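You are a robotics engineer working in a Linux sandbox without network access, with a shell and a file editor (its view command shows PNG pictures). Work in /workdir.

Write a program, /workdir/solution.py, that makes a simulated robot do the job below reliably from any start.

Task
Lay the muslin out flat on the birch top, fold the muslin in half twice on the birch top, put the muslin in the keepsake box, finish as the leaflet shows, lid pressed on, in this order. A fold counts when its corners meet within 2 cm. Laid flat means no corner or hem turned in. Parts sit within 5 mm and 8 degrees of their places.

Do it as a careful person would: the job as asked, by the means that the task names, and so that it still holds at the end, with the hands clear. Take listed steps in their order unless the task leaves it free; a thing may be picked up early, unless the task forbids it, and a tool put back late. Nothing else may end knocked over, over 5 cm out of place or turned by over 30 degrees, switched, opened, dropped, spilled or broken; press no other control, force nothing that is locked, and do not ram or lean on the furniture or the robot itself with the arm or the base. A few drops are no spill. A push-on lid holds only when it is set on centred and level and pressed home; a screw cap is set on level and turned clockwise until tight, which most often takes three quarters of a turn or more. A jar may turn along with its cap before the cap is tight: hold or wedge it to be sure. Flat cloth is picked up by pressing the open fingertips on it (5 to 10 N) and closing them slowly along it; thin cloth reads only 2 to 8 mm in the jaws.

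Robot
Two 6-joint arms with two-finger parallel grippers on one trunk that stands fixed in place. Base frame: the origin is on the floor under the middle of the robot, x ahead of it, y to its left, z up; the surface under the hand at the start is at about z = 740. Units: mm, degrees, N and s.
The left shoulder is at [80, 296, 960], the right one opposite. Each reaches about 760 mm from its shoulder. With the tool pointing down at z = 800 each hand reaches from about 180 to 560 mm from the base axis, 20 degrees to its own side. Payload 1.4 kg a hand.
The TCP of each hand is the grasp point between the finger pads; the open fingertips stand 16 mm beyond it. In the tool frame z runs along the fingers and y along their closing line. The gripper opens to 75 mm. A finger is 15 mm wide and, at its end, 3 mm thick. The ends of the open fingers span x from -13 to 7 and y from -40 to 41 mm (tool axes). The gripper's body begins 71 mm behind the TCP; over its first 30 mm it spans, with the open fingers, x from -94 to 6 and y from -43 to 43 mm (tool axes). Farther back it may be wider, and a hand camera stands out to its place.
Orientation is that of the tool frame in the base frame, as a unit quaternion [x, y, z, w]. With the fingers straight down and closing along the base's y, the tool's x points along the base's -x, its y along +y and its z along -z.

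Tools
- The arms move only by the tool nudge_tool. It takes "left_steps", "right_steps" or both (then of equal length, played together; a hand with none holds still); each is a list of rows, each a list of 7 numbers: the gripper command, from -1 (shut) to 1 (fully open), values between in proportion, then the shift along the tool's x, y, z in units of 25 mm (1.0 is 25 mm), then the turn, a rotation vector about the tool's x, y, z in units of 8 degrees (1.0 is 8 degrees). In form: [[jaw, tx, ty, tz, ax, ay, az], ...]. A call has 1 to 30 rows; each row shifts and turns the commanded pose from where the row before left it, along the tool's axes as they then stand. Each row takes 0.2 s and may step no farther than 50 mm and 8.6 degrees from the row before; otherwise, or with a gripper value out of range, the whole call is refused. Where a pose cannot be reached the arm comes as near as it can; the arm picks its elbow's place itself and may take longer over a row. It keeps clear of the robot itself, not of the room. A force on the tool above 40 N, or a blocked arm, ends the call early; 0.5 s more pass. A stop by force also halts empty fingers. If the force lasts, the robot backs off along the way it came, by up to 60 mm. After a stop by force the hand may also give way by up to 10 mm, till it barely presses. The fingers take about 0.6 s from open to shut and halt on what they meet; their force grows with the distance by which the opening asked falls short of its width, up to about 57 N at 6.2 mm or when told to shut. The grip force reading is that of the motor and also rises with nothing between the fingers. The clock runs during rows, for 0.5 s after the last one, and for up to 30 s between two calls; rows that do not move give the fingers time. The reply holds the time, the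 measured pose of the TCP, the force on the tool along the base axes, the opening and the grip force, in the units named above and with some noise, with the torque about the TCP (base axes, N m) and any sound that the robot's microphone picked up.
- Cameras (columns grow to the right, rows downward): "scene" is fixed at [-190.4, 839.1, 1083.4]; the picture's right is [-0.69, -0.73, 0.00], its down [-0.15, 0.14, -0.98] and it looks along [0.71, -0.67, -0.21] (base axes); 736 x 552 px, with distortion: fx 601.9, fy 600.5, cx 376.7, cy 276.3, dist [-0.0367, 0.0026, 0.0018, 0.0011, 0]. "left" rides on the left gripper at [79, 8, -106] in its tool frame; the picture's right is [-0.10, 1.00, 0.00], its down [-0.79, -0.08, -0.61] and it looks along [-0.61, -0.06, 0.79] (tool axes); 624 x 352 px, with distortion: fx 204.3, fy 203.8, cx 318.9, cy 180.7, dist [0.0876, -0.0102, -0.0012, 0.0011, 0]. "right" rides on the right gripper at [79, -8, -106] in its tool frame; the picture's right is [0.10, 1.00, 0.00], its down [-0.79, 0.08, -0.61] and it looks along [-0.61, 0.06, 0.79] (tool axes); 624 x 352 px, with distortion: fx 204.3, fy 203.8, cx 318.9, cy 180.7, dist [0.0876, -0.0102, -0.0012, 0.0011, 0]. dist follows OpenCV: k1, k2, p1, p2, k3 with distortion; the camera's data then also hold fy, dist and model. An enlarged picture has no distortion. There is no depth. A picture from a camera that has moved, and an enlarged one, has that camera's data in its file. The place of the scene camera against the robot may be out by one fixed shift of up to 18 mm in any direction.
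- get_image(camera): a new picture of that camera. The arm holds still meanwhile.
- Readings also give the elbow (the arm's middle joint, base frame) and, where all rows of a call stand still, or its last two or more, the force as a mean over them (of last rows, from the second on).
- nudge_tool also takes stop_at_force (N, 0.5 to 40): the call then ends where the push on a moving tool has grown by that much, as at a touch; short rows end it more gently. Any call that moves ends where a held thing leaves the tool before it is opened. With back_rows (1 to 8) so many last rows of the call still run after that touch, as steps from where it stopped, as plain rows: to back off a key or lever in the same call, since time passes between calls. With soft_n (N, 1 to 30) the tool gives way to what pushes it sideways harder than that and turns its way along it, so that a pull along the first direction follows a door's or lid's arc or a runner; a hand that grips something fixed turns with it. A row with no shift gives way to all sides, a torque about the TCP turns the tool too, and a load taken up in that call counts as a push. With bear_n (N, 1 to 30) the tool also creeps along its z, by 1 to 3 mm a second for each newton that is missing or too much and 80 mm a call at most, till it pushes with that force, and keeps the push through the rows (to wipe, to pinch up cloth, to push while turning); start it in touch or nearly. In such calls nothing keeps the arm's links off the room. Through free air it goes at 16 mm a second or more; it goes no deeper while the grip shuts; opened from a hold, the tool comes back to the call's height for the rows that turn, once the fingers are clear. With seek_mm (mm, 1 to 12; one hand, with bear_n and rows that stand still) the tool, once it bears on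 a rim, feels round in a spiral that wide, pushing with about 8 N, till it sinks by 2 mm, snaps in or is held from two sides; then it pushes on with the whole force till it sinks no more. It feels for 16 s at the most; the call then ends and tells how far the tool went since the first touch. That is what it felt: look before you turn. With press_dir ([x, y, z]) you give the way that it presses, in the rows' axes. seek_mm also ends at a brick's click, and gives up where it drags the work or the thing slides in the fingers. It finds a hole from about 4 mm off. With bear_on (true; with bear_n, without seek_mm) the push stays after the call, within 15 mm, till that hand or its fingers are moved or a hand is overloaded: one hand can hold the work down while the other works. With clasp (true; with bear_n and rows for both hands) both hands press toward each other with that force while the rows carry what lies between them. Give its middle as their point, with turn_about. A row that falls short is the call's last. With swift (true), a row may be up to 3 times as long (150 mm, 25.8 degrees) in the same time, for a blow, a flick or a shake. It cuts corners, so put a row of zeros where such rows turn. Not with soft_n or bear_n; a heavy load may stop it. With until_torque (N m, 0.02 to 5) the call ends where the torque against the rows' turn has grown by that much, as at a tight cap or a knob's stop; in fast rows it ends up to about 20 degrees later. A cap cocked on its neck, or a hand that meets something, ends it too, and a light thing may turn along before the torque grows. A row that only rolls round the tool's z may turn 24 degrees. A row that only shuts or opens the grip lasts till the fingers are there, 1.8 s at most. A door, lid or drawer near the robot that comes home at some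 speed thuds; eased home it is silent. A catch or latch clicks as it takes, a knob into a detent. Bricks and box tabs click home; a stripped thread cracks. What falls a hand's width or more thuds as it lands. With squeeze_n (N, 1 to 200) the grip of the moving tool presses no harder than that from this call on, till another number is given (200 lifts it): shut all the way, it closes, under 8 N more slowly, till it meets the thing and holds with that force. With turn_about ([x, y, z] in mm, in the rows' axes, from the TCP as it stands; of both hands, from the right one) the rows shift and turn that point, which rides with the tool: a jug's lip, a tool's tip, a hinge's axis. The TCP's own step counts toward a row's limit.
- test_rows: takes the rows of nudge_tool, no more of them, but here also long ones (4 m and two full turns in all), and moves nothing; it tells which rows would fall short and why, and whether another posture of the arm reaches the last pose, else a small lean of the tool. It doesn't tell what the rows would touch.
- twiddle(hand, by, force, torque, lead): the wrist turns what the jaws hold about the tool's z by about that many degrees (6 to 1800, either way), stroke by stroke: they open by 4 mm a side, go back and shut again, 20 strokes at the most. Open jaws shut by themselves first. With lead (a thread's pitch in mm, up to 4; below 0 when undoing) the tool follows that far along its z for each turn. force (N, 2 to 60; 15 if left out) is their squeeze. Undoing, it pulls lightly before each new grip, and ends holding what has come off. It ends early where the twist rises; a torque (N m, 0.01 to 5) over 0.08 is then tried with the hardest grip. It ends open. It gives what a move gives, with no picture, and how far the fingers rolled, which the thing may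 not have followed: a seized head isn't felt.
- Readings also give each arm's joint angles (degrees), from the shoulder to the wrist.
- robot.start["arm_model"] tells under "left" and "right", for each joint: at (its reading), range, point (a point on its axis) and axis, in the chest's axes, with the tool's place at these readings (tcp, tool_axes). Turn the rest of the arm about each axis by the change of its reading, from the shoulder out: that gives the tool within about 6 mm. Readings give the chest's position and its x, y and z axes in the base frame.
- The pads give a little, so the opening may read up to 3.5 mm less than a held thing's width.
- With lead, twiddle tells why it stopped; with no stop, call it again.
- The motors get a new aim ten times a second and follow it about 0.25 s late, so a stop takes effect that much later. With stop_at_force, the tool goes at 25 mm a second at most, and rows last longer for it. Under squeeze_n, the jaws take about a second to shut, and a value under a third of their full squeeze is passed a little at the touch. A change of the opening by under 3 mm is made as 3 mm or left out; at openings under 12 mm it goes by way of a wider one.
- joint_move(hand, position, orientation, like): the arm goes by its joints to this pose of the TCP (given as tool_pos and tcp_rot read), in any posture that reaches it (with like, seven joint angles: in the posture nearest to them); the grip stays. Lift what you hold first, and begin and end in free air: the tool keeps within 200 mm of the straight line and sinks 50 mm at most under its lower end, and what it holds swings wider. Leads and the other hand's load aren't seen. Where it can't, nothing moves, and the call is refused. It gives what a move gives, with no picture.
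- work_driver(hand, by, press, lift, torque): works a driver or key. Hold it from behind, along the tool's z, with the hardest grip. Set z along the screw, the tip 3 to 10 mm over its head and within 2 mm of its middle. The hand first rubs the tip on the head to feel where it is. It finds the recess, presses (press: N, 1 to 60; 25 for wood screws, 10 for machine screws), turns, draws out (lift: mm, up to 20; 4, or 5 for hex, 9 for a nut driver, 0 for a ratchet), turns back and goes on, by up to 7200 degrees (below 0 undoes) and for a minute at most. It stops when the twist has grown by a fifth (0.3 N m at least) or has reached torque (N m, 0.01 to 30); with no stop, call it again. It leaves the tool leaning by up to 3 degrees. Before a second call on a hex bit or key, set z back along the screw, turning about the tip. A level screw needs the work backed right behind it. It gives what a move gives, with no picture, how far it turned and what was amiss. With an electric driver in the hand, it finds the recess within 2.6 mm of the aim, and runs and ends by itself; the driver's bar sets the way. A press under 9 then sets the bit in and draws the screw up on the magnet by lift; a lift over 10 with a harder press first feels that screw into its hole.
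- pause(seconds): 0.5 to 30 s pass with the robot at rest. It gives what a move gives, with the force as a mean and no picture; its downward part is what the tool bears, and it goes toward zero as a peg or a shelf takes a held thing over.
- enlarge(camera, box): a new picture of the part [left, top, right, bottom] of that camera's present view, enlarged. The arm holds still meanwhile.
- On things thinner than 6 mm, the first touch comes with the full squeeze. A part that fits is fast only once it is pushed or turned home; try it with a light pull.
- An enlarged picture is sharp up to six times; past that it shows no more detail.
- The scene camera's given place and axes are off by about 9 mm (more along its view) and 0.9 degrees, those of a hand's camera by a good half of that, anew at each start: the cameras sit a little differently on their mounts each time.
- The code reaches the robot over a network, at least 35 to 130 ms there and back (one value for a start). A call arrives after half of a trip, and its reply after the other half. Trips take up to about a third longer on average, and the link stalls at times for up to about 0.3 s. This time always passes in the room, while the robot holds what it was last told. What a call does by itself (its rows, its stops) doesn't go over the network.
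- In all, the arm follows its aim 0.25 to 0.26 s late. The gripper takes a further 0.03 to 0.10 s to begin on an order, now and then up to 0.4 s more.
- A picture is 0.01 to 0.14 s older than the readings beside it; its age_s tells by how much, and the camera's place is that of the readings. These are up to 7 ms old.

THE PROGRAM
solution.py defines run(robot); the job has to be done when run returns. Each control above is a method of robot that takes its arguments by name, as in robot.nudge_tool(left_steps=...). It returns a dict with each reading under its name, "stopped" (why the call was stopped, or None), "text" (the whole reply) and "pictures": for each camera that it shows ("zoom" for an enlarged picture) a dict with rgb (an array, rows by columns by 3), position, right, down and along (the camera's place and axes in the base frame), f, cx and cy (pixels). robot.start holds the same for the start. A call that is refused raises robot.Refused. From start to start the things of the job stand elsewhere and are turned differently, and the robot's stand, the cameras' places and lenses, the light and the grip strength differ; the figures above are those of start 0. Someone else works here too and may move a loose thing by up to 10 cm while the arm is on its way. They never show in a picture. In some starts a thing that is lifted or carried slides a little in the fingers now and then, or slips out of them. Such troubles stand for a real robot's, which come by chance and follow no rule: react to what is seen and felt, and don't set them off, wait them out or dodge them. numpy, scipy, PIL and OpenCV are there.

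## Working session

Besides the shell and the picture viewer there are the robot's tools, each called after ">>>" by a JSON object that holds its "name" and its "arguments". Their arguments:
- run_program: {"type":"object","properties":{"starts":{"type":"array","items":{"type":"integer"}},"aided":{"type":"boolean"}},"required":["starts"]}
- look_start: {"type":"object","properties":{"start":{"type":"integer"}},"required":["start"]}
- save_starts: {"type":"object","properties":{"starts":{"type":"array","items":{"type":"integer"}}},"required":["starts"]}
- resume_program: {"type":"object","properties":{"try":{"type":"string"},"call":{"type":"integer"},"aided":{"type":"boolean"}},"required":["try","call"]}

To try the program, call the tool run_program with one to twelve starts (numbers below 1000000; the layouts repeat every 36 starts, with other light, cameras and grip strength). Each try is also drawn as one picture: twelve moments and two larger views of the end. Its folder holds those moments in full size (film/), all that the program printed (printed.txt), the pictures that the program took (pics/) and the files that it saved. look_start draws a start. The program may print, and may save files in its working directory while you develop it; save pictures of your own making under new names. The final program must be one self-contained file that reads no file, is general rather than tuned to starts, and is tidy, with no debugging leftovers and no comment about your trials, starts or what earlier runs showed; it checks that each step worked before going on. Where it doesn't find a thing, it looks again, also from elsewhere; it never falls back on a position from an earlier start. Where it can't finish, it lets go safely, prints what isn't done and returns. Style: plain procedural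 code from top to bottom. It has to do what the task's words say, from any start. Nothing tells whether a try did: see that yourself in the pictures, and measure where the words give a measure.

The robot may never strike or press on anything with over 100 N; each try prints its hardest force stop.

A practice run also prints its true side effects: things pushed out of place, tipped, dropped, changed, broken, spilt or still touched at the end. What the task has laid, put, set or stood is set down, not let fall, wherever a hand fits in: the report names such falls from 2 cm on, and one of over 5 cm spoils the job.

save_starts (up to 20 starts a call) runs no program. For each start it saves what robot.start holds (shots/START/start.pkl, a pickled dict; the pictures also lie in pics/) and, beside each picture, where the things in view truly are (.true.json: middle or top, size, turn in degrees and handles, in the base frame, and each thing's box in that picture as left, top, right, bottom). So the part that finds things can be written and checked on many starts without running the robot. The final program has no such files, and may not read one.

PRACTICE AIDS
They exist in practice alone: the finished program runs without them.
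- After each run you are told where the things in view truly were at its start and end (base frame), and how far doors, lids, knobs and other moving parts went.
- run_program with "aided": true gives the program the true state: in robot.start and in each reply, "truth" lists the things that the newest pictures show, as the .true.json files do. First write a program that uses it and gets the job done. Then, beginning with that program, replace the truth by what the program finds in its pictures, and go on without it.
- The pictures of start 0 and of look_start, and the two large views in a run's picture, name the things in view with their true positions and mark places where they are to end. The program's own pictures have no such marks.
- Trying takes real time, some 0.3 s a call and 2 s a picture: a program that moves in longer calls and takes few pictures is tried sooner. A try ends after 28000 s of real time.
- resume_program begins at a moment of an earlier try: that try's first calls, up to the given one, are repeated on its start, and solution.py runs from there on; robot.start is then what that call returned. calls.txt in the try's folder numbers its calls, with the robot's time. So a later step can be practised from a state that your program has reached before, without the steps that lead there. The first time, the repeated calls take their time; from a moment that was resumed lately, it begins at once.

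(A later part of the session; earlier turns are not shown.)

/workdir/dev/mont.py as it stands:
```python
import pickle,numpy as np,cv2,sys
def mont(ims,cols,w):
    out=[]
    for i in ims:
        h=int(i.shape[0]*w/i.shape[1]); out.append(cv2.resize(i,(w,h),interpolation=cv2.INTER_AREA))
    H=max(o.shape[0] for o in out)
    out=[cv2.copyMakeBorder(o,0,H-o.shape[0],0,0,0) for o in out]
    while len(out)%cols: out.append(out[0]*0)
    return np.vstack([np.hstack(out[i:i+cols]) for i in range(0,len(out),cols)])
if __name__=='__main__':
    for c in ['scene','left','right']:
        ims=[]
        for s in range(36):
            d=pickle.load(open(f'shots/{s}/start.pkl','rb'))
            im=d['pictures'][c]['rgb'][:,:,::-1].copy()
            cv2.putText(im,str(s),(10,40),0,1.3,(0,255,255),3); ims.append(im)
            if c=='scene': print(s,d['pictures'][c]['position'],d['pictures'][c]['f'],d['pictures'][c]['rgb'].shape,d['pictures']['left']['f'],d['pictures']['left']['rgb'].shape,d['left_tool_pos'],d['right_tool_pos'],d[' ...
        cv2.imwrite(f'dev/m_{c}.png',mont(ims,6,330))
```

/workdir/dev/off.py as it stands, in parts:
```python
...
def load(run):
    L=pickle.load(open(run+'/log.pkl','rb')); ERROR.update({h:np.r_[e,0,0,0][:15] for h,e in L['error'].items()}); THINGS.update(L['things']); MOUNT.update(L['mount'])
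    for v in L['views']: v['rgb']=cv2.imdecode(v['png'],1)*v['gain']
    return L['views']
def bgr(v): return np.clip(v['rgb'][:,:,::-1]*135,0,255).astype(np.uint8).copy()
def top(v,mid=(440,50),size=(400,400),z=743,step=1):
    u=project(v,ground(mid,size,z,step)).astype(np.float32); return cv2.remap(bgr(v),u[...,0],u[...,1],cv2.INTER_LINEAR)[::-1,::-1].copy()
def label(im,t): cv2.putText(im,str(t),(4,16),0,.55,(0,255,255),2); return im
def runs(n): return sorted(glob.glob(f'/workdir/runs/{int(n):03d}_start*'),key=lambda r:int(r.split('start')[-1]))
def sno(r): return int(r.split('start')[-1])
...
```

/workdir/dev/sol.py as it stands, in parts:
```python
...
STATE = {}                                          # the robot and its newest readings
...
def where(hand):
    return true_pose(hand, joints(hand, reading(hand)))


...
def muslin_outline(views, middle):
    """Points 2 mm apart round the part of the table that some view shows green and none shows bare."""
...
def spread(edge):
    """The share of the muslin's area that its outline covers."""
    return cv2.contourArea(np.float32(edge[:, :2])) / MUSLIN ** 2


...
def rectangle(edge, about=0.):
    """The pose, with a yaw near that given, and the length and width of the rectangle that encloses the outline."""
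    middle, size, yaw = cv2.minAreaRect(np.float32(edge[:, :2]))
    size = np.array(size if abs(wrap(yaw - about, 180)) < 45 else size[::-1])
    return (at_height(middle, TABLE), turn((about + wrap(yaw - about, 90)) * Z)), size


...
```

```bash
cd /workdir && cat dev/c5.py dev/c6.py dev/c7.py dev/x0.py | cut -c1-220; cat dev/vw.py dev/vl3.py dev/st3.py | cut -c1-200; ls runs/124_start0 | head -50; ls runs/124_start0/pics | wc -l
```

```text
NAMES = {'box': 'keepsake box', 'lid': 'keepsake lid', 'tray': 'little tray', 'tin': 'tooth tin', 'brick': 'toy brick'}
def report(name, tag='truth'):
    t = DBG['truth'].get(NAMES[name]); b = DBG['truth'].get('keepsake box')
    if t and b: say('   ', tag, name, np.array(t['centre']) - b['centre'], t['yaw'], t['tilt'], t['foot_top_z'], 'box', b['centre'], b['yaw'])
def off_truth(name):
    t = DBG['truth'].get(NAMES[name])
    if not t or name not in THINGS: return ''
    c = placed([0, 0, {'lid': 23.5}.get(name, SIZE[name][2] / 2)], THINGS[name])
    return f"err {c - t['centre']} yaw {wrap(bearing(THINGS[name][1][:, 0]) - t['yaw'] - 90, SYMMETRY[name]):.1f} tilt {np.degrees(np.arccos(THINGS[name][1][2, 2])):.0f}/{t['tilt']}"
def logged(name, after=None):
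    f = globals()[name]
    def g(*a, **k):
        r = f(*a, **k); (after or (lambda r, *a, **k: say(' ', name, '->', r if isinstance(r, (bool, type(None))) else '.', [x for x in a if isinstance(x, (str, tuple, bool, int, float, np.floating)) and np.isscalar(x)])
    globals()[name] = g
def slant(R):
    yaw = bearing(R[:, 1]) - 90; z = turn(-yaw * Z) @ R[:, 2]; return np.round([yaw, np.degrees(np.arcsin(z[0])), np.degrees(np.arcsin(z[1]))])
logged('recognise', lambda r, name, *a: say('  recognise', name, r, round(float(STATE['match']), 2), STATE.get('fit'), off_truth(name)))
logged('plan', lambda r, hand, name, *a: say('   plan', hand, name, r and (r[0][0], slant(r[0][1]), r[1:3]), off_truth(name), STATE.get('fit')))
logged('take', lambda r, hand, name, *a: say('  take', hand, name, bool(r), opening(hand), STATE.get('grasp', [0])[0]))
for n in ('set_down', 'pack'): logged(n)
def _seen(r):
    views, edge = r; STATE['n'] = STATE.get('n', -1) + 1; muslin('look %d' % STATE['n']); mark('look%d' % STATE['n'])
    try: g = ('gaps', np.array([c[2] for c in corners(edge).values()]).round(), 'off')
    except Exception: g = ()
    say('   area %.2f' % spread(edge), 'size', rectangle(edge)[1], *(g if is_square(edge) or folded(edge, 1, 0) or folded(edge, 2, 0) else ('tips', [(t[0][:2].round().astype(int).tolist(), round(float(t[2]), 1)) for t in
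    if DBG.get('meet'): meet(DBG.pop('meet'))
def grips(): return [(opening(h), STATE['reply'][h + '_grip_force']) for h in HANDS]
def meet(tag):
    if 'muslin' not in DBG['truth']: return
    C = np.array(DBG['truth']['muslin']['own_corners']); D = np.linalg.norm(C[:, None] - C, axis=-1); say('MEET', tag, D[np.triu_indices(4, 1)].round())
logged('see_muslin', _seen)
logged('pinch', lambda r, p, *a, **k: say('  pinch', r, grips(), *[(q[0].round(), round(bearing(-q[1][:, 0])), round(np.degrees(np.arccos(-q[1][2, 2])))) for q in p.values()]))
logged('hang', lambda r, *a: (say('  span %.0f' % span(), grips())))
logged('best_pair', lambda r, *a: say('  side', r[1]))
logged('flatten', lambda r, *a: (say('FLAT'), mark('flat')))
logged('fold_once', lambda r, *a: (say('  fold_once ->', r), DBG.update(meet='once')))
logged('fold_again', lambda r, *a: (say('  fold_again ->', r[0] is not None and (rectangle(*r)[1], np.array([c[2] for c in corners(*r).values()]).round())), meet('twice'), mark('twice')))
logged('watch_muslin', lambda r, *a: (muslin('watch'), meet('watch')))
logged('stowed', lambda r, *a: (say('  stowed ->', r), muslin('in'), meet('stowed'), mark('stowed')))
logged('clear_lane', lambda r: mark('lane'))
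logged('put_in_place', lambda r, name: (mark(name), say('DONE', name)))
for n in ('shake_out', 'fetch_muslin', 'stow_muslin'): logged(n)
0 and logged('press_down', lambda r, hands: say('   pressed', [(round(where(h)[0][2] - 756), round(aimed(h)[0][2] - where(h)[0][2])) for h in hands]))

def fold_error(tag, axes):
    C = np.array(DBG['truth']['muslin']['own_corners']); say('ERR', tag, ((C - C.mean(0)) @ axes).round().astype(int).tolist())
logged('fold_again', lambda r, *a: 'axes' in DBG and fold_error('twice', DBG['axes']))
def ends_at(hand): return placed([0, 0, FINGERTIP], where(hand))
def closeup(hand, half=50): zoom_at(hand, ends_at(hand) + 8 * Z, half)
def note(hand, hem, u, t):
    c = (ends_at(hand) - hem) @ u; w = opening(hand); R = where(hand)[1]
    say('    ', t, 'outer %.1f inner %.1f w %.1f z %.1f aim-u %.1f aim-z %.1f slope %.1f' % (c - w / 2, c + w / 2, w, ends_at(hand)[2] - 740, (aimed(hand)[0] - where(hand)[0]) @ u, (aimed(hand)[0] - where(hand)[0])[2], n
    if t in ('down', 'up') or t == 'close' and 20 < w < 29: closeup(hand, 70)
STARTS = {-190.4: 0, -1076.1: 1, -183.2: 2, -150.0: 3, 141.5: 4, 91.3: 5, 145.1: 6, -69.2: 7, 124.0: 8, -431.3: 9, -166.3: 10, 167.9: 11, -263.1: 12, -59.2: 13, -333.3: 14, -29.3: 15, -257.6: 16, 33.6: 17, -447.9: 18, 11
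from off import *
# vw.py RUNS TAG N : top views of the last view of each look with that tag
ims=[]; N=int(sys.argv[3])
for n in sys.argv[1].split(','):
  for r in ([f'../runs/{n}'] if 'start' in n else runs(n)):
    V=[v for v in load(r) if any(t in v['tag'] for t in sys.argv[2].split(',')) and not v.get('zoom')][1::2]; row=[]
    if len(sys.argv)>4: V=V[slice(*[int(x) if x else None for x in sys.argv[4].split(':')])]
    for v in V[:N]:
        m=v['truth']['muslin']; mid=np.array(m['centre']); im=top(v,mid,(330,330),744,1)[:330,:330].copy()
        for j,c in enumerate(m['own_corners']): cv2.circle(im,(int(165-(c[1]-mid[1])),int(165-(c[0]-mid[0]))),2,(0,0,255),-1)
        row.append(im)
    if not row: continue
    row+=[row[0]*0]*(N-len(row)); label(row[0],r.split('/')[-1]); ims+=row
cv2.imwrite('a.png',mont(ims,N,min(330,1600//N)))
from off import *
# vl3.py RUN s:a:b,s:a:b N   sequence of looks, with the pinch places
import re
ims=[]; N=int(sys.argv[3])
for sk in sys.argv[2].split(','):
    s,A,B=map(int,sk.split(':')); r=f'../runs/{int(sys.argv[1]):03d}_start{s}'; V=load(r); O=[v for v in V if 'see_muslin' in v['tag']]
    STATE.update(pickle.load(open(r+'/log.pkl','rb'))['state']); mid=lane(170); P={}; n=-1
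    for l in open(r+'/out.txt'):
        if ' look ' in l and 'muslin' in l: n=int(l.split('look ')[1].split()[0])
        if '  pinch ' in l: P[n]=('True' in l,[[float(x) for x in m] for m in re.findall(r'array\(\[ *(-?[\d.]+), *(-?[\d.]+), *[\d.]+\]\), (-?\d+)',l)])
    for k in range(A,min(B,len(O)//2)):
        m=O[2*k+1]['truth']['muslin']; a,b=(top(v,mid,(480,480),743) for v in O[2*k:2*k+2])
        im=np.where(((a.max(2)>70)&((np.arange(481)[None]<240)|(b.max(2)<70)))[...,None],a,b).copy(); im=np.clip((im.astype(float)-40)*1.3,0,255).astype(np.uint8)
        px=lambda p:(int(240-(p[1]-mid[1])),int(240-(p[0]-mid[0])))
        for j,c in enumerate(m['own_corners']): cv2.circle(im,px(c),4,(0,0,255),-1); cv2.putText(im,f'{j}',px(c),0,1,(0,0,255),2)
        ok,ps=P.get(k,(0,[]))
        for x,y,w in ps: cv2.line(im,px(np.array([x,y,0])+19*heading(w+90)),px(np.array([x,y,0])-19*heading(w+90)),(255,0,0) if ok else (255,0,255),4)
        cv2.putText(im,f"{s}.{k} {m.get('lies_open')}",(4,470),0,1.2,(0,255,255),3); ims.append(im)
cv2.imwrite("a.png",mont(ims,N,1380//N))
import re,sys,glob
for f in sorted([f for r in sys.argv[1].split(',') for f in glob.glob(f'/workdir/runs/{int(r):03d}_start*/out.txt')],key=lambda f:int(f.split('start')[-1].split('/')[0])):
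    s=f.split('start')[-1].split('/')[0]; o=[]
    for l in open(f):
        if '!!' in l: o.append('!'+('S' if 'left the' in l else 'F' if 'force' in l else 'R' if 'as far' in l or 'short' in l else '?'))
        elif ' look ' in l and 'muslin' in l: o.append(l.split('look ')[1].split()[0]+':'+l.split(') ')[-1].split()[0][1:])
        elif ' gaps ' in l: o.append('g'+l.split('gaps')[1].split('off')[0].replace('.','').replace('[ ','[').replace('  ',' ').strip().replace(' ',','))
        elif 'take_end' in l: o.append(('T' if 'True' in l else 't')+('n' if ' -1 ' in l else 'f')+''.join(c for c,w in (('<','left'),('>','right')) if w in l))
        elif 'smooth_corner' in l: o.append('S'+('n' if '(-1' in l else 'f')+('<' if 'left' in l else '>'))
        elif 'fold_' in l or 'stow_' in l: o.append('F' if 'True' in l else 'f')
        elif 'variant' in l: o.append('('+l.split('variant ')[1].strip()+')')
        elif '  pinch False' in l: o.append('x')
        elif '  side' in l: o.append('s'+l.split()[-1][:-2])
        elif 'shake_out ->' in l: o.append(('L' if 'True' in l else 'l')+('-' if '[-1' in l else ''))
        elif 'pull_corner ->' in l: o.append(('C' if '-> True' in l else 'c')+('h' if 'True]' in l else ''))
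        elif 'MEET' in l: o.append(l.split('MEET')[1].strip().replace('. ',' '))
        elif 'fetch' in l or 'FLAT' in l or 'Error' in l or 'fold_' in l: o.append(' '.join(l.split()[2:5]))
    print(s,' '.join(o))
calls.txt
film
film.png
log.pkl
out.txt
pics
printed.txt
solution.py
222
```

```bash
cd /workdir && python3 dev/st3.py 124; cd dev && python3 vl3.py 124 5:0:15,10:0:15 8; grep -n "Error" ../runs/124_start33/out.txt | tail -2; tail -5 ../runs/124_start33/out.txt | cut -c1-200
```

```text
0 0:.21 s-1 L 1:.73 s1 L 2:.94 g[8,-2,4,8] 3:.97 g[5,-0,3,8] L 4:.96 g[10,5,7,-2] 5:.98 g[9,5,7,-1] L 6:.98 g[1,5,2,1] 7:.98 g[3,4,3,2] FLAT F 8:.51 g[2,1,5,5] once [271 272  10   8 273 274.] watch [273 275  11   7 270 272.] watch [ 8 13 11  7 17 20.] f twice [ 8 13 11  7 17 20.] watch [ 9 15 16  7 25 30.] watch [11 17 24  8 35 41.] watch [18 21 25  6 42 45.] watch [15 19 28  6 42 46.] F stowed [ 9  9 24  2 33 33.]
1 0:.26 s-1 l 1:.3 s-1 !S L 2:.59 s-1 L 3:.95 g[8,9,17,1] 4:.97 g[3,6,19,2] L 5:.89 s-1 L 6:.94 g[2,7,5,5] 7:.96 g[1,7,5,5] FLAT x f 8:.91 g[1,12,4,5] once [276 363 233 260 368 263.] F 9:.49 g[4,2,7,11] once [276 272  25  24 273 268.] watch [273 270  34  24 272 268.] watch [263 260  28  23 275 271.] watch [32 40 25 25 12 18.] f twice [32 40 25 25 12 18.] watch [38 31 21 26 21 13.] watch [54 38 34 28 23 11.] watch [62 50 40 24 25 12.] watch [57 42 35 27 25 12.] F stowed [52 42 33 27 23 13.]
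2 0:.22 s-1 L 1:.75 s1 !S L 2:.9 g[7,-4,10,10] 3:.91 g[5,-6,8,10] L 4:.98 g[4,9,2,1] 5:.99 g[4,4,4,0] FLAT F 6:.49 g[5,2,5,2] once [276 276  14   3 272 272.] watch [275 274  16   3 276 275.] watch [9 8 6 3 7 4.] f twice [9 8 6 3 7 4.] watch [26 25 17  3 10  8.] watch [38 35 23  4 15 12.] watch [46 41 24  6 23 17.] F stowed [38 36 22  2 16 14.]
3 0:.23 s-1 L 1:.72 s-1 L 2:.66 s-1 L 3:.96 g[4,9,2,2] 4:.94 g[3,10,4,1] L 5:.95 g[1,4,6,9] 6:.97 g[1,6,5,8] L 7:.98 g[1,2,3,5] FLAT F 8:.49 g[2,5,6,7] once [274 277  16  32 263 265.] watch [270 273  17  31 260 262.] watch [14 41 14 31 24 43.] f twice [14 41 14 31 24 43.] watch [16 45 24 32 36 56.] watch [19 47 35 32 51 70.] watch [24 48 37 29 57 73.] watch [25 48 38 29 59 74.] watch [25 46 41 24 62 75.] F stowed [29 44 39 17 60 72.]
5 0:.21 s-1 x l 1:.22 s-1 L 2:.62 s-1 L 3:.63 s-1 L 4:.66 s1 x l 5:.66 s1 L 6:.59 s-1 fetch_muslin -> None 7:.28 s-1 L 8:.46 s-1 x l 9:.44 s-1 L 10:.43 s-1 L 11:.63 s-1 !R L 12:.66 s-1 L 13:.83 s1 !S L 14:.74 s-1 L 15:.72
6 0:.27 s-1 L 1:.54 s-1 L 2:.95 g[6,8,2,3] 3:.97 g[7,4,1,4] FLAT F 4:.49 g[4,2,3,3] once [271 272   9   8 271 272.] watch [273 274   9   9 273 274.] watch [271 272   9   8 273 274.] watch [14 12  9  2  8  6.] f twice [14 12  9  2  8  6.] watch [19 18 11  3  9  7.] watch [46 44 36  4 11  8.] watch [50 48 39  4 12  9.] watch [62 50 42 23 25  9.] F stowed [47 41 38 22 21  5.]
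8 0:.22 s-1 L 1:.57 s1 L 2:.96 g[9,9,3,8] 3:.97 g[14,6,3,7] L 4:.96 g[9,11,10,6] 5:.97 g[2,8,11,3] L 6:.96 g[7,6,3,5] 7:.98 g[8,2,3,3] FLAT F 8:.5 g[4,3,1,5] once [275 278  18   6 261 264.] watch [276 280  12   5 266 269.] watch [276 279  12   5 265 268.] watch [14 12 20  6 27 29.] f twice [14 12 20  6 27 29.] watch [16 16 28  8 38 42.] watch [16 22 36  8 49 56.] watch [20 25 38  8 55 61.] F stowed [18 21 35  3 50 53.]
10 !S 0:.2 s-1 x l 1:.21 s-1 L 2:.72 s-1 L 3:.56 s-1 L 4:.8 s-1 L 5:.79 s-1 L 6:.67 s-1 L 7:.62 s-1 L 8:.63 s-1 fetch_muslin -> None 9:.36 s-1 L 10:.23 s-1 L 11:.21 s-1 L 12:.26 s1 L 13:.26 s-1 L 14:.37 s-1 x l 15:.39
15 0:.24 s-1 L 1:.76 s1 !R L 2:.86 g[18,-4,13,7] 3:.95 g[27,6,7,4] L 4:.97 g[5,9,27,1] 5:.98 g[7,8,27,2] L 6:.82 s-1 L 7:.82 s-1 L 8:.96 g[11,7,27,4] !R !R 9:.96 g[7,6,29,5] L 10:.96 g[31,3,5,5] 11:.97 g[28,5,5,7] L 12:.9 g[1,1,22,5] L 13:.96 g[25,3,6,9] 14:.97 g[16,4,5,10] L 15:.97 g[11,11,18,5] F 16:.5 g[3,3,10,2] once [ 22 280 271 258 249   9.] !F !F !F !F watch [ 11 256 246 245 234  10.] watch [ 11 256 246 245 234  10.] !F !F watch [ 12 273 262 262 251  11.] !F !F watch [ 12 273 263 264 254  11.] watch [10 41 35 40 33 10.] f twice [10 41 35 40 33 10.] !F !F !F !F !F !F !F watch [22 53 47 43 38  7.] !F !F !F !F !F !F !F watch [28 79 74 58 53  6.] !F !F !F !F !F !F !F watch [26 83 81 64 62  6.] !F !F watch [29 89 86 69 67  6.] F stowed [ 28 176 176 195 194  21.]
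21 0:.24 s-1 L 1:.64 s-1 !S x l 2:.65 s1 L 3:.97 g[4,-2,3,5] FLAT F 4:.5 g[1,3,2,6] once [274 279  13   7 262 267.] watch [274 281  10   9 265 272.] watch [274 280  10   9 264 270.] watch [14 10 18  8 19 23.] f twice [14 10 18  8 19 23.] watch [10  7 23  9 21 28.] watch [ 8 15 33  8 40 48.] watch [12 20 32  8 44 52.] watch [12 21 35  9 47 56.] F stowed [13 18 36  5 49 54.]
33 0:.27 s-1 L 1:.59 s1 !S L 2:.72 s1 L 3:.75 s1 L 4:.72 s1 !S L 5:.65 s-1 L 6:.9 g[10,0,15,10] 7:.9 g[11,1,15,9] L 8:.96 g[8,4,9,0] 9:.98 g[8,3,8,4] FLAT F 10:.49 g[5,3,9,4] once [  4 274 271 270 267   4.] watch [  2 272 270 269 267   4.] f twice [  2 272 270 269 267   4.]
35 !S 0:.2 s-1 x l 1:.23 s-1 L 2:.61 s-1 L 3:.97 g[13,5,-0,-3] 4:.98 g[5,6,2,0] FLAT F 5:.52 g[1,3,4,3] once [  9 275 269 272 266  11.] watch [  9 278 271 273 267  11.] watch [15  7  4 17 14  7.] f twice [15  7  4 17 14  7.] watch [18  8  4 23 18  6.] watch [24 10  4 31 25  6.] watch [23 11  5 32 25  7.] watch [23 14  5 35 27  9.] F stowed [20  5  3 25 23  3.]
[380 t514] MEET watch [  2. 272. 270. 269. 267.   4.]
[380 t514]   fold_again -> False
[380 t514] MEET twice [  2. 272. 270. 269. 267.   4.]
[380 t514] MARK twice
[380 t514] end; real 859
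```

View /workdir/dev/a.png

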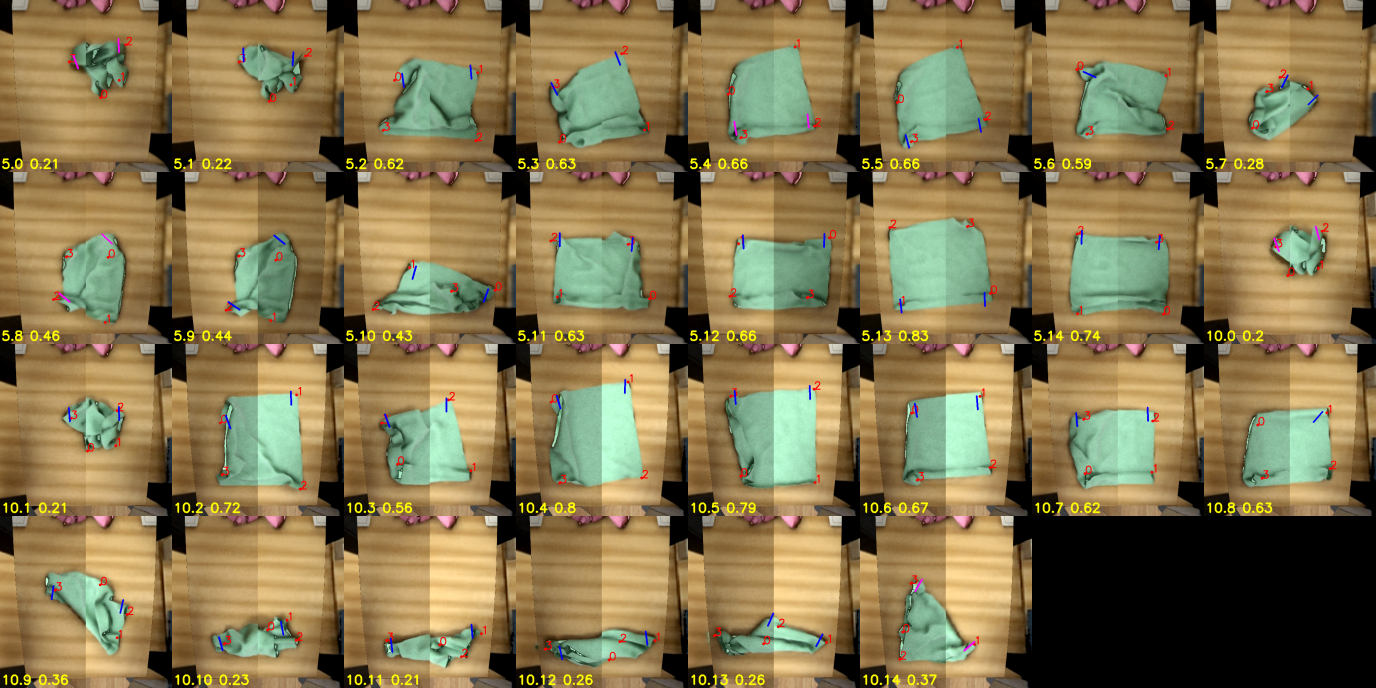

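View /workdir/runs/124_start15/film.png

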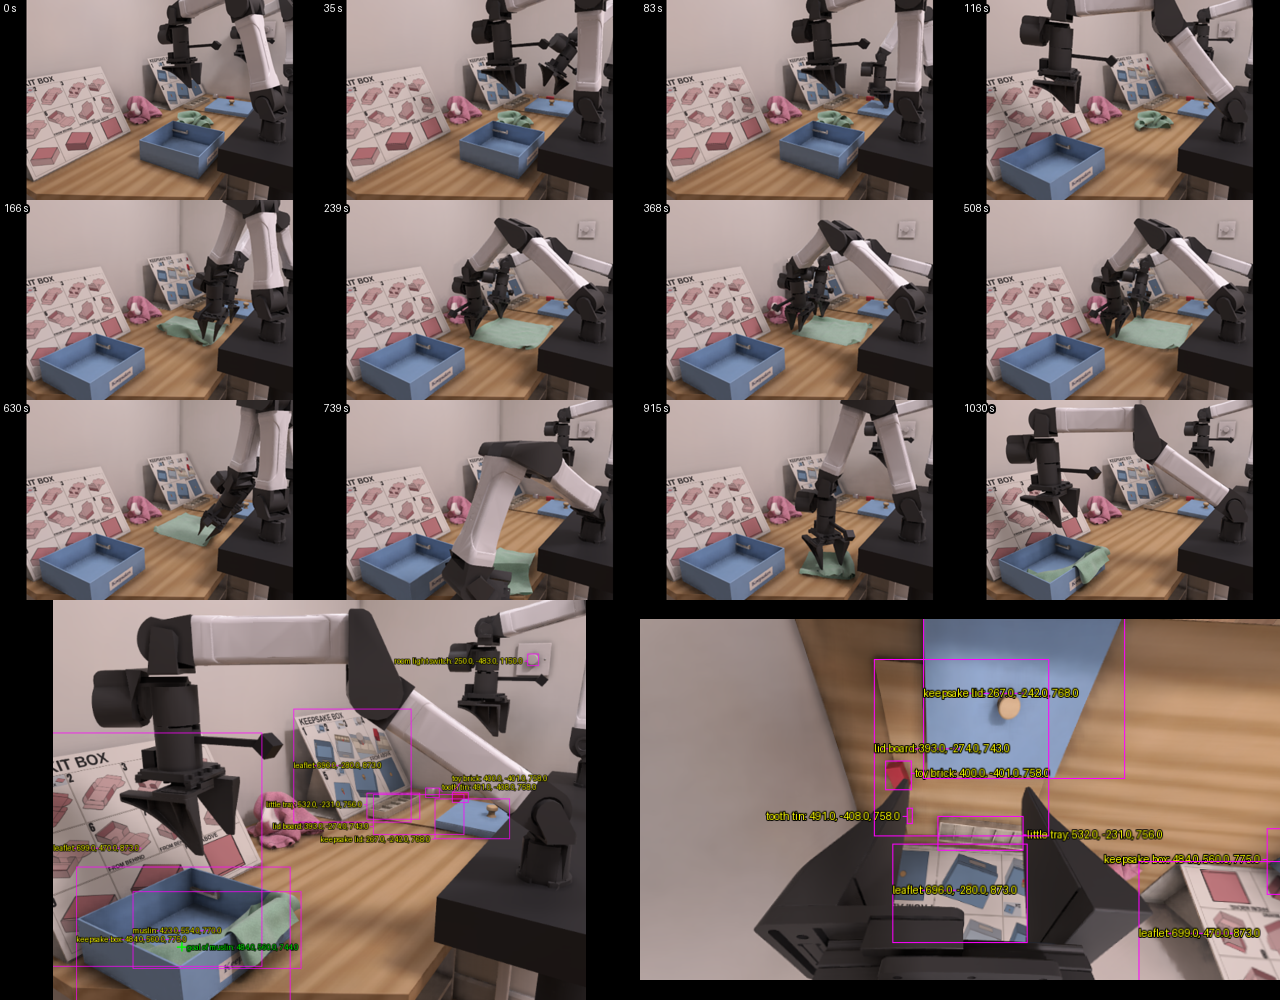

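```bash
cd /workdir && grep -h '!!' runs/124_start15/out.txt | grep "passed its" | sed 's/.*measured one//' | cut -c1-260 | head -12; grep -n "nudge" runs/124_start15/calls.txt | sed -n 1,2p | cut -c1-300; cat dev/off.py | cut -c1-220; cat src/p2_see.py | sed -n 1,120p
```

```text
'] ['<genexpr>', 'drag_muslin', 'move', '<genexpr>', 'send'] ('left', array([  6.3,  20.8, 152.2,   4.5,  -0.1,  76.3]), array([ -1.6,  14.1,   0. , 146.5,  10.4,  82.3, -69.6]))
'] ['<genexpr>', 'drag_muslin', 'move', '<genexpr>', 'send'] ('left', array([ 14.6,  20.1, 150.7,   1.5,   2.8,  79.5]), array([ -7.7,  13.8,   0. , 146.3,  10.8,  77. , -74.6]))
'] ['<genexpr>', 'drag_muslin', 'move', '<genexpr>', 'send'] ('left', array([ 24.8,  21.1, 150.5,   2.3,  -0.8,  88.8]), array([-17.7,  13.9,   0. , 146.3,  10.2,  72.3, -79.1]))
'] ['<genexpr>', 'drag_muslin', 'move', '<genexpr>', 'send'] ('left', array([ 33.6,  22. , 148.6,   4.1,  -2.1,  95.9]), array([-27.5,  14.6,   0. , 145.2,  12.2,  70. , -85.9]))
'] ['<genexpr>', 'drag_muslin', 'move', '<genexpr>', 'send'] ('left', array([ 37.3,  20.9, 147.4,   7.4,  12.7, 104.6]), array([ -36.7,   14.5,    0. ,  145.6,   16.7,   84. , -106.8]))
'] ['<genexpr>', 'drag_muslin', 'move', '<genexpr>', 'send'] ('left', array([ 37.7,  22.2, 144.9,   7.7,   8.8, 103.5]), array([ -36.6,   16. ,    0. ,  143.4,   17.2,   84.6, -103. ]))
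'] ['<genexpr>', 'drag_muslin', 'move', '<genexpr>', 'send'] ('left', array([ 38.8,  19.9, 149.4,   7.7,   8.6, 113.2]), array([ -37.8,   14.1,    0. ,  146.2,   16.8,   83.5, -110.7]))
'] ['<genexpr>', 'drag_muslin', 'move', '<genexpr>', 'send'] ('left', array([ 39.8,  22.6, 144.3,   7.8,   7.9, 104.5]), array([ -38.7,   16.3,    0. ,  142.7,   18.1,   83.2, -104.3]))
'] ['drag_muslin', 'press_down', 'move_both', '<genexpr>', 'send'] ('left', array([  8.5,  16.9, 151.6,   9.8,   7.6, 112. ]), array([  -8.2,   11.7,    0. ,  149.6,   15.6,   83.5, -111. ]))
'] ['<genexpr>', 'drag_muslin', 'move', '<genexpr>', 'send'] ('left', array([  8.6,  18.5, 152.2,   4.1,   8. , 104.2]), array([  -8.1,   12. ,    0. ,  149.2,   16.1,   83.8, -110.5]))
'] ['<genexpr>', 'drag_muslin', 'move', '<genexpr>', 'send'] ('left', array([  8.5,  18.5, 151.8,   2.4,  10.4,  87.4]), array([ -8.2,  13.1,   0. , 148.7,  13. ,  87.7, -91.7]))
'] ['<genexpr>', 'drag_muslin', 'move', '<genexpr>', 'send'] ('left', array([  8.9,  18.5, 151.4,  -0.6,  12.9,  71.2]), array([ -9.1,  14.1,   0. , 148.3,  12. ,  91. , -78.1]))
1:1 1.4 s nudge_tool
2:2 2.7 s nudge_tool
import sys,pickle,json,glob; sys.path.insert(0,'/workdir/dev')
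import sol
from sol import *
from mont import mont
np.set_printoptions(precision=1,suppress=True,linewidth=220)
def truth(s):
    T={}
    for c in ['scene','left','right']:
        for t in json.load(open(f'/workdir/shots/{s%36}/pics/000_{c}.true.json'))['things']: T.setdefault(t['name'],t)
    return T
def load(run):
    L=pickle.load(open(run+'/log.pkl','rb')); ERROR.update({h:np.r_[e,0,0,0][:15] for h,e in L['error'].items()}); THINGS.update(L['things']); MOUNT.update(L['mount'])
    for v in L['views']: v['rgb']=cv2.imdecode(v['png'],1)*v['gain']
    return L['views']
def bgr(v): return np.clip(v['rgb'][:,:,::-1]*135,0,255).astype(np.uint8).copy()
def top(v,mid=(440,50),size=(400,400),z=743,step=1):
    u=project(v,ground(mid,size,z,step)).astype(np.float32); return cv2.remap(bgr(v),u[...,0],u[...,1],cv2.INTER_LINEAR)[::-1,::-1].copy()
def label(im,t): cv2.putText(im,str(t),(4,16),0,.55,(0,255,255),2); return im
def runs(n): return sorted(glob.glob(f'/workdir/runs/{int(n):03d}_start*'),key=lambda r:int(r.split('start')[-1]))
def sno(r): return int(r.split('start')[-1])
def load10(r):
    V=load(r); e,t=pickle.load(open(r+'/cal.pkl','rb')); ERROR.update(e); THINGS.update(t); return V


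# ---------------------------------------------------------------- pictures

BALANCE = {}                                        # colour gains that give the wood one hue in both cameras
MOUNT = {}                                          # each camera's given pose in its tool's axes


def balance_colours(hand, rgb):
    pixels = cv2.blur(rgb.astype(np.float32), (3, 3)).reshape(-1, 3) + 4
    red, blue = np.log(pixels[:, 0] / pixels[:, 1]), np.log(pixels[:, 2] / pixels[:, 1])
    warm = (pixels[:, 0] > 70) & (red > .1) & (blue < -.2)
    warm &= blue < np.median(blue[warm])
    gains = np.exp([.17 - np.median(red[warm]), 0, -.33 - np.median(blue[warm])])
    BALANCE[hand] = (gains / np.median(pixels[warm, 1])).astype(np.float32)


def as_view(hand, shot):
    position, rotation = reading(hand)
    axes = np.array([shot['right'], shot['down'], shot['along']]).T
    return {'hand': hand, 'rgb': shot['rgb'] * BALANCE[hand], 'joints': joints(hand, reading(hand)),
            'mount': (rotation.T @ (shot['position'] - position), rotation.T @ axes),
            'focal': np.array([shot['f'], shot.get('fy', shot['f'])]), 'centre': np.array([shot['cx'], shot['cy']]),
            'dist': np.array(shot.get('dist', np.zeros(5)), float)}


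def picture(hand):
    return as_view(hand, STATE['robot'].get_image(camera=hand)['pictures'][hand])


def camera(view, error=None, play_in_joints=0):
    error = ERROR[view['hand']] if error is None else error
    position, rotation = true_pose(view['hand'], view['joints'] + play_in_joints, error)
    return position + rotation @ (view['mount'][0] + error[6:9]), rotation @ view['mount'][1] @ turn(error[9:12])


def project(view, points, eye=None):
    """Where points show in the picture; far outside it for those that the lens does not take in."""
    position, rotation = eye or camera(view)
    local = (points - position) @ rotation
    u, v = np.moveaxis(local[..., :2] / np.maximum(local[..., 2:], 1e-3), -1, 0)
    k1, k2, p1, p2, k3 = view['dist']
    r = np.minimum(u * u + v * v, 6)
    gain = 1 + r * (k1 + r * (k2 + r * k3))
    bent = [u * gain + 2 * p1 * u * v + p2 * (r + 2 * u * u), v * gain + p1 * (r + 2 * v * v) + 2 * p2 * u * v]
    return np.stack(bent, -1) * view['focal'] + view['centre']


def sample(image, pixels, outside=0.):
    return map_coordinates(image, [pixels[..., 1], pixels[..., 0]], order=1, cval=outside, output=float)


def colour(view, name):
    """A map of the picture that is positive where it shows that colour."""
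    if name not in view:
        r, g, b = np.moveaxis(cv2.GaussianBlur(view['rgb'], (0, 0), .7) + .03, -1, 0)
        red, blue = np.log(r / g), np.log(b / g)
        view[name] = {
            'dark': lambda: .36 - np.maximum(np.maximum(r, g), b),
            'blue': lambda: np.minimum(blue - red - .12, blue + .02),
            'green': lambda: np.minimum(-red - .04, .04 - blue),
            'red': lambda: red - blue / 2 - .62,
            'pink': lambda: np.minimum(red - .28, blue + .08),
            'wood': lambda: np.minimum(np.minimum(red - .03, .4 - red), -blue - .14),
            'white': lambda: .16 - np.hypot(red - .01, blue + .05),
            'grey': lambda: .2 - np.hypot(red + .05, blue - .02),
        }[name]()
        if name != 'dark':
            view[name] = np.minimum(view[name], .1 - colour(view, 'dark'))
    return view[name]


def ground(middle, size, z, step):
    """A level grid of points about middle; its rows go along x and its columns along y."""
    spans = [middle[i] + np.arange(-size[i] / 2, size[i] / 2 + step / 2, step) for i in range(2)]
    xs, ys = np.meshgrid(*spans, indexing='ij')
    return np.dstack([xs, ys, np.full_like(xs, z)])


# ---------------------------------------------------------------- fitting shapes to outlines

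def cuboid(size, spacing=6.):
    """Points on a cuboid's edges, each with the edge's direction and the normals of its two faces."""
    low, high = np.array([[-size[0] / 2, -size[1] / 2, 0], [size[0] / 2, size[1] / 2, size[2]]])
    axes, edges = np.eye(3), []
    for along, a, b in ((0, 1, 2), (1, 0, 2), (2, 0, 1)):
        for sign_a, sign_b in ((-1, -1), (-1, 1), (1, -1), (1, 1)):
            corner = np.where(axes[a] * sign_a + axes[b] * sign_b > 0, high, low)
            for run in np.arange(spacing / 2, size[along] - 1, spacing):
                edges.append([corner + axes[along] * run, axes[along], axes[a] * sign_a, axes[b] * sign_b])
    return np.array(edges)


def top_edges(edges):
    """Those edges of an upright shape that run round its top, made to count from every side."""
    top = edges[edges[:, 3, 2] + edges[:, 2, 2] > .5]
    return np.stack([top[:, 0], top[:, 1], 0 * top[:, 1] + Z, (top[:, 2] + top[:, 3] - Z) / 10 - Z], 1)


SIZE = {'box': (208, 208, 70), 'lid': (216, 216, 20), 'tray': (56, 199, 20), 'tin': (41, 41, 25), 'brick': (45, 25, 24)}
SYMMETRY = {'box': 90, 'lid': 90, 'tray': 180, 'tin': 15, 'brick': 180}
COLOUR = {'box': 'blue', 'lid': 'blue', 'tray': 'white', 'tin': 'grey', 'brick': 'red'}
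EDGES = {'box': cuboid(SIZE['box']), 'lid': cuboid(SIZE['lid']), 'brick': cuboid((44, 24, 23.5), 2.),
         'tray': top_edges(cuboid(SIZE['tray'], 3.)),
         'tin': top_edges(np.array([[20.1 * heading(a) + 25 * Z, heading(a + 90), heading(a), Z] for a in range(0, 360, 6)]))}
CONTRASTS = {                                       # other colours, and a mix of channels that falls toward them
    'blue': [(('wood', 'white'), (-1, 0, 1))],
    'white': [(('wood', 'white'), (0, 0, 1)), (('blue', 'green'), (1, 0, 0))],
    'grey': [(('wood',), (-1, 0, 1)), (('white', 'blue', 'green'), (1, 0, 0))],
    'red': [(('wood', 'white', 'blue', 'green'), (1, -1, 0))]}


def outline(view, edges, pose, eye):
    """Those edge points that bound the shape in this view: the points, their pixels and outward normals."""
    points = placed(edges[:, 0], pose)
    along, face_a, face_b = (edges[:, i] @ pose[1].T for i in (1, 2, 3))
    pixels = project(view, points, eye)
    keep = np.sum((eye[0] - points) * face_a, 1) * np.sum((eye[0] - points) * face_b, 1) < 0
    keep &= np.all((pixels > 4) & (pixels < np.array(view['rgb'].shape[1::-1]) - 5), 1)
    points, pixels = points[keep], pixels[keep]
```

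```bash
cd /workdir && for s in 0 1 2 3 6 8 15 21 33 35; do echo "== $s"; grep -B8 "MEET once" runs/124_start$s/out.txt | grep -E "look|pinch|STATE|area" | tail -5 | cut -c1-220; done
```

```text
== 0
[283 t348]    STATE 3:0,2,4(3) 2:1,5,8(4) 0:1,4,9(3) 1:1,0,1(2)
[293 t361]   pinch True [(1.9, 57.2), (1.9, 57.3)] (array([431., 206., 757.]), -90, 8) (array([422., -34., 757.]), 86, 8)
[300 t371] look 8 muslin (437,225,10) (434,-46,1) (426,-47,1) (434,227,1) 0.51 753.0 {}
[300 t371] MARK look8
[300 t371]    area 0.51 size [136.5 282.5] gaps [2. 1. 5. 5.] off
== 1
[308 t424]    STATE 0:3,2,16(1) 1:12,4,10(12) 3:0,5,16(4) 2:1,3,2(5)
[318 t443]   pinch True [(1.8, 55.1), (2.1, 10.5)] (array([422., 205., 757.]), -91, 8) (array([409., -37., 757.]), 85, 8)
[325 t453] look 9 muslin (406,228,1) (407,-48,1) (430,-43,1) (423,224,19) 0.49 759.0 {}
[325 t453] MARK look9
[325 t453]    area 0.49 size [133.3 280.7] gaps [ 4.  2.  7. 11.] off
== 2
[222 t274]    STATE 0:2,0,2(4) 1:2,0,10(4) 3:-1,2,10(4) 2:-5,2,3(0)
[232 t291]   pinch True [(2.3, 6.3), (2.3, 11.3)] (array([445., 199., 757.]), -95, 8) (array([415., -40., 757.]), 81, 8)
[239 t301] look 6 muslin (435,234,1) (435,-42,1) (438,-42,2) (442,230,13) 0.49 753.0 {}
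[239 t301] MARK look6
[239 t301]    area 0.51 size [138.8 280.3] gaps [5. 2. 5. 2.] off
== 3
[279 t377]    STATE 3:-6,10,6(1) 2:3,0,13(2) 0:-3,3,1(3) 1:1,-1,1(5)
[289 t396]   pinch True [(2.3, 7.9), (2.0, 10.4)] (array([423., 212., 757.]), -88, 8) (array([424., -29., 757.]), 88, 8)
[296 t406] look 8 muslin (433,224,1) (425,-50,1) (393,-50,1) (422,213,1) 0.49 761.0 {}
[296 t406] MARK look8
[296 t406]    area 0.49 size [135.8 279.5] gaps [2. 5. 6. 7.] off
== 6
[199 t242]    STATE 0:2,6,2(7) 1:3,1,9(4) 3:-1,-2,6(1) 2:2,-1,6(4)
[209 t260]   pinch True [(2.2, 7.0), (1.7, 58.0)] (array([415., 207., 757.]), -89, 8) (array([411., -31., 757.]), 87, 8)
[216 t270] look 4 muslin (433,230,1) (437,-41,1) (439,-42,9) (440,230,6) 0.49 754.0 {}
[216 t270] MARK look4
[216 t270]    area 0.51 size [136.5 282. ] gaps [4. 2. 3. 3.] off
== 8
[307 t375]    STATE 3:1,11,6(8) 2:-2,1,1(2) 0:0,-3,1(3) 1:-1,1,1(3)
[317 t393]   pinch True [(2.1, 8.2), (1.8, 54.1)] (array([401., 216., 757.]), -87, 8) (array([404., -24., 757.]), 89, 8)
[324 t403] look 8 muslin (435,228,17) (429,-47,4) (424,-50,6) (430,214,7) 0.5 758.0 {}
[324 t403] MARK look8
[324 t403]    area 0.52 size [139.3 280.5] gaps [4. 3. 1. 5.] off
== 15
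[479 t633]    STATE 0:16,2,16(11) 3:0,10,1(11) 1:16,21,0(18) 2:-1,-1,1(5)
[489 t651]   pinch True [(1.7, 52.4), (2.3, 7.9)] (array([403., 205., 757.]), -91, 8) (array([391., -37., 757.]), 85, 8)
[496 t660] look 16 muslin (415,234,1) (411,212,3) (423,-46,5) (420,-37,5) 0.5 758.0 {}
[496 t660] MARK look16
[496 t660]    area 0.51 size [139.3 280.9] gaps [ 3.  3. 10.  2.] off
== 21
[180 t237]    STATE 3:-2,8,2(4) 2:-4,-1,3(-2) 0:1,-2,1(3) 1:0,1,1(5)
[190 t254]   pinch True [(2.2, 7.4), (2.2, 9.2)] (array([433., 213., 757.]), -90, 8) (array([426., -24., 757.]), 86, 8)
[197 t264] look 4 muslin (439,229,13) (436,-45,2) (431,-50,2) (436,217,8) 0.5 754.0 {}
[197 t264] MARK look4
[197 t264]    area 0.52 size [139.5 280.4] gaps [1. 3. 2. 6.] off
== 33
[331 t436]    STATE 0:4,7,12(8) 3:3,-2,1(3) 1:3,1,1(8) 2:-2,2,9(4)
[341 t456]   pinch True [(1.9, 50.8), (2.2, 9.6)] (array([400., 235., 757.]), -87, 8) (array([402.,  -5., 757.]), 89, 8)
[348 t466] look 10 muslin (416,245,1) (418,241,1) (423,-29,10) (421,-26,8) 0.49 751.0 {}
[348 t466] MARK look10
[348 t466]    area 0.51 size [139.  279.3] gaps [5. 3. 9. 4.] off
== 35
[254 t308]    STATE 1:1,6,10(5) 2:3,2,2(6) 0:0,1,5(2) 3:-3,1,7(0)
[264 t326]   pinch True [(1.8, 56.0), (1.8, 56.4)] (array([401., 230., 757.]), -81, 8) (array([431.,  -6., 757.]), 95, 8)
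[271 t336] look 5 muslin (436,230,2) (428,227,1) (432,-45,1) (436,-39,9) 0.52 753.0 {}
[271 t336] MARK look5
[271 t336]    area 0.51 size [137.5 280.5] gaps [1. 3. 4. 3.] off
```

```bash
cd /workdir/dev && cat > vs.py <<'E'
from off import *
# vs.py RUN : top views of the strip after fold 1 with true corners
ims=[]
for r in runs(sys.argv[1]):
    V=load(r); O=[v for v in V if 'see_muslin' in v['tag']]
    a,b=O[-2:]; m=b['truth']['muslin']
    if not .4<m['lies_open']<.56: continue
    mid=np.array(m['centre']); A,B=(top(v,mid,(190,330),744,.75) for v in (a,b))
    im=np.where((np.arange(A.shape[1])[None]<A.shape[1]//2)[...,None],A,B).copy()
    for j,c in enumerate(m['own_corners']):
        p=(int(im.shape[1]/2-(c[1]-mid[1])/.75),int(im.shape[0]/2-(c[0]-mid[0])/.75)); cv2.circle(im,p,2,(0,0,255),-1); cv2.putText(im,f'{j}:{c[2]-740:.0f}',(p[0]+3,p[1]+12*(j%2)),0,.4,(0,0,255),1)
    ims.append(label(im,sno(r)))
cv2.imwrite('a.png',mont(ims,3,450))
E
python3 vs.py 124
```

```text
(no output)
```

View /workdir/dev/a.png

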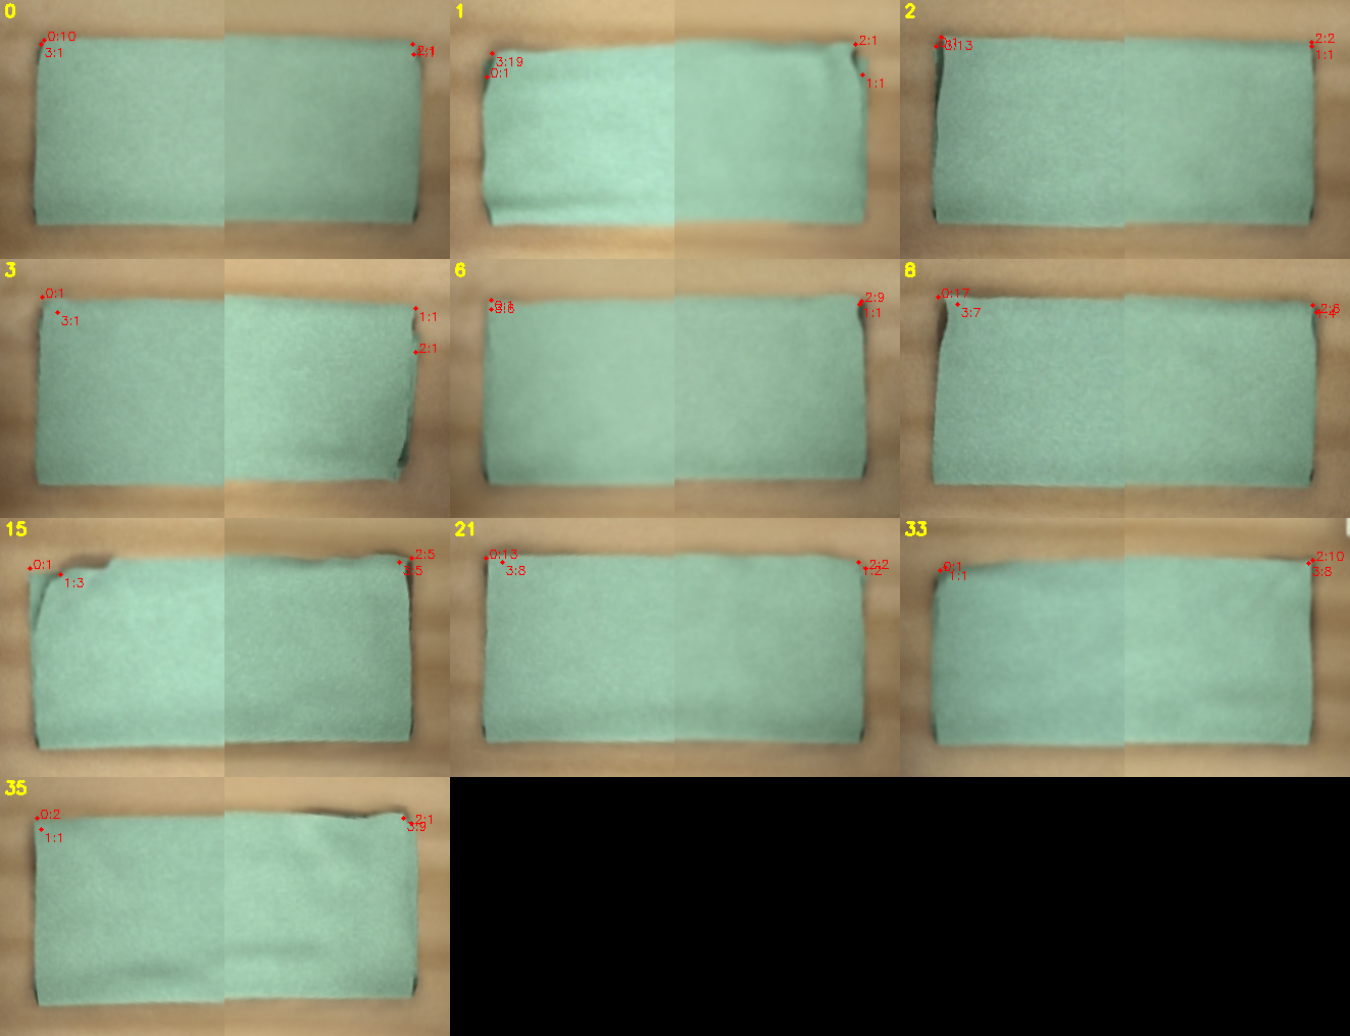

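```bash
cd /workdir/dev && sed -n 120,290p ../src/p2_see.py | grep -n -A22 "^def look" ; tail -9 ../runs/124_start33/out.txt | cut -c1-200; cat > t70.py <<'E'
from off import *
r='../runs/124_start33'; V=load(r); STATE.update(pickle.load(open(r+'/log.pkl','rb'))['state'])
W=[v for v in V if 'watch_muslin' in v['tag']]
m=W[-1]['truth']['muslin']; mid=np.array(m['centre'])
e=muslin_outline(W,mid); print(rectangle(e,20), spread(e))
ims=[cv2.resize(bgr(v),(780,440)) for v in W]+[cv2.resize(top(v,mid,(440,440),742),(440,440)) for v in W]
cv2.imwrite('a.png',np.vstack([np.hstack([ims[0],ims[2]]),np.hstack([ims[1],ims[3]])]))
E
python3 t70.py
```

```text
[348 t466] MARK strip
[349 t469]    off [  12.6 -350.4   26.3] [139.  279.3]
[375 t508]    dragged -80 -20 26 [-2.1  0.5  1.5] [0.2 0.2 0.5] slopes [-0.1 -0.   0.6  0.1 -0.2 -0.3  0.  -0.4 -0.2 -0.3 -0.3 -0.4  0.  -0.3 -0.3 -0.2 -0.3 -0.3 -0.3 -0.2]
[380 t514] watch muslin (248,555,1) (249,553,2) (332,297,11) (329,298,8) 0.5 751.0 {}
[380 t514] MEET watch [  2. 272. 270. 269. 267.   4.]
[380 t514]   fold_again -> False
[380 t514] MEET twice [  2. 272. 270. 269. 267.   4.]
[380 t514] MARK twice
[380 t514] end; real 859
((array([206.3, 405. , 740. ]), array([[ 1. , -0.3,  0. ],
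       [ 0.3,  1. ,  0. ],
       [ 0. ,  0. ,  1. ]])), array([181.4, 276.2])) 0.5052322419260193
```

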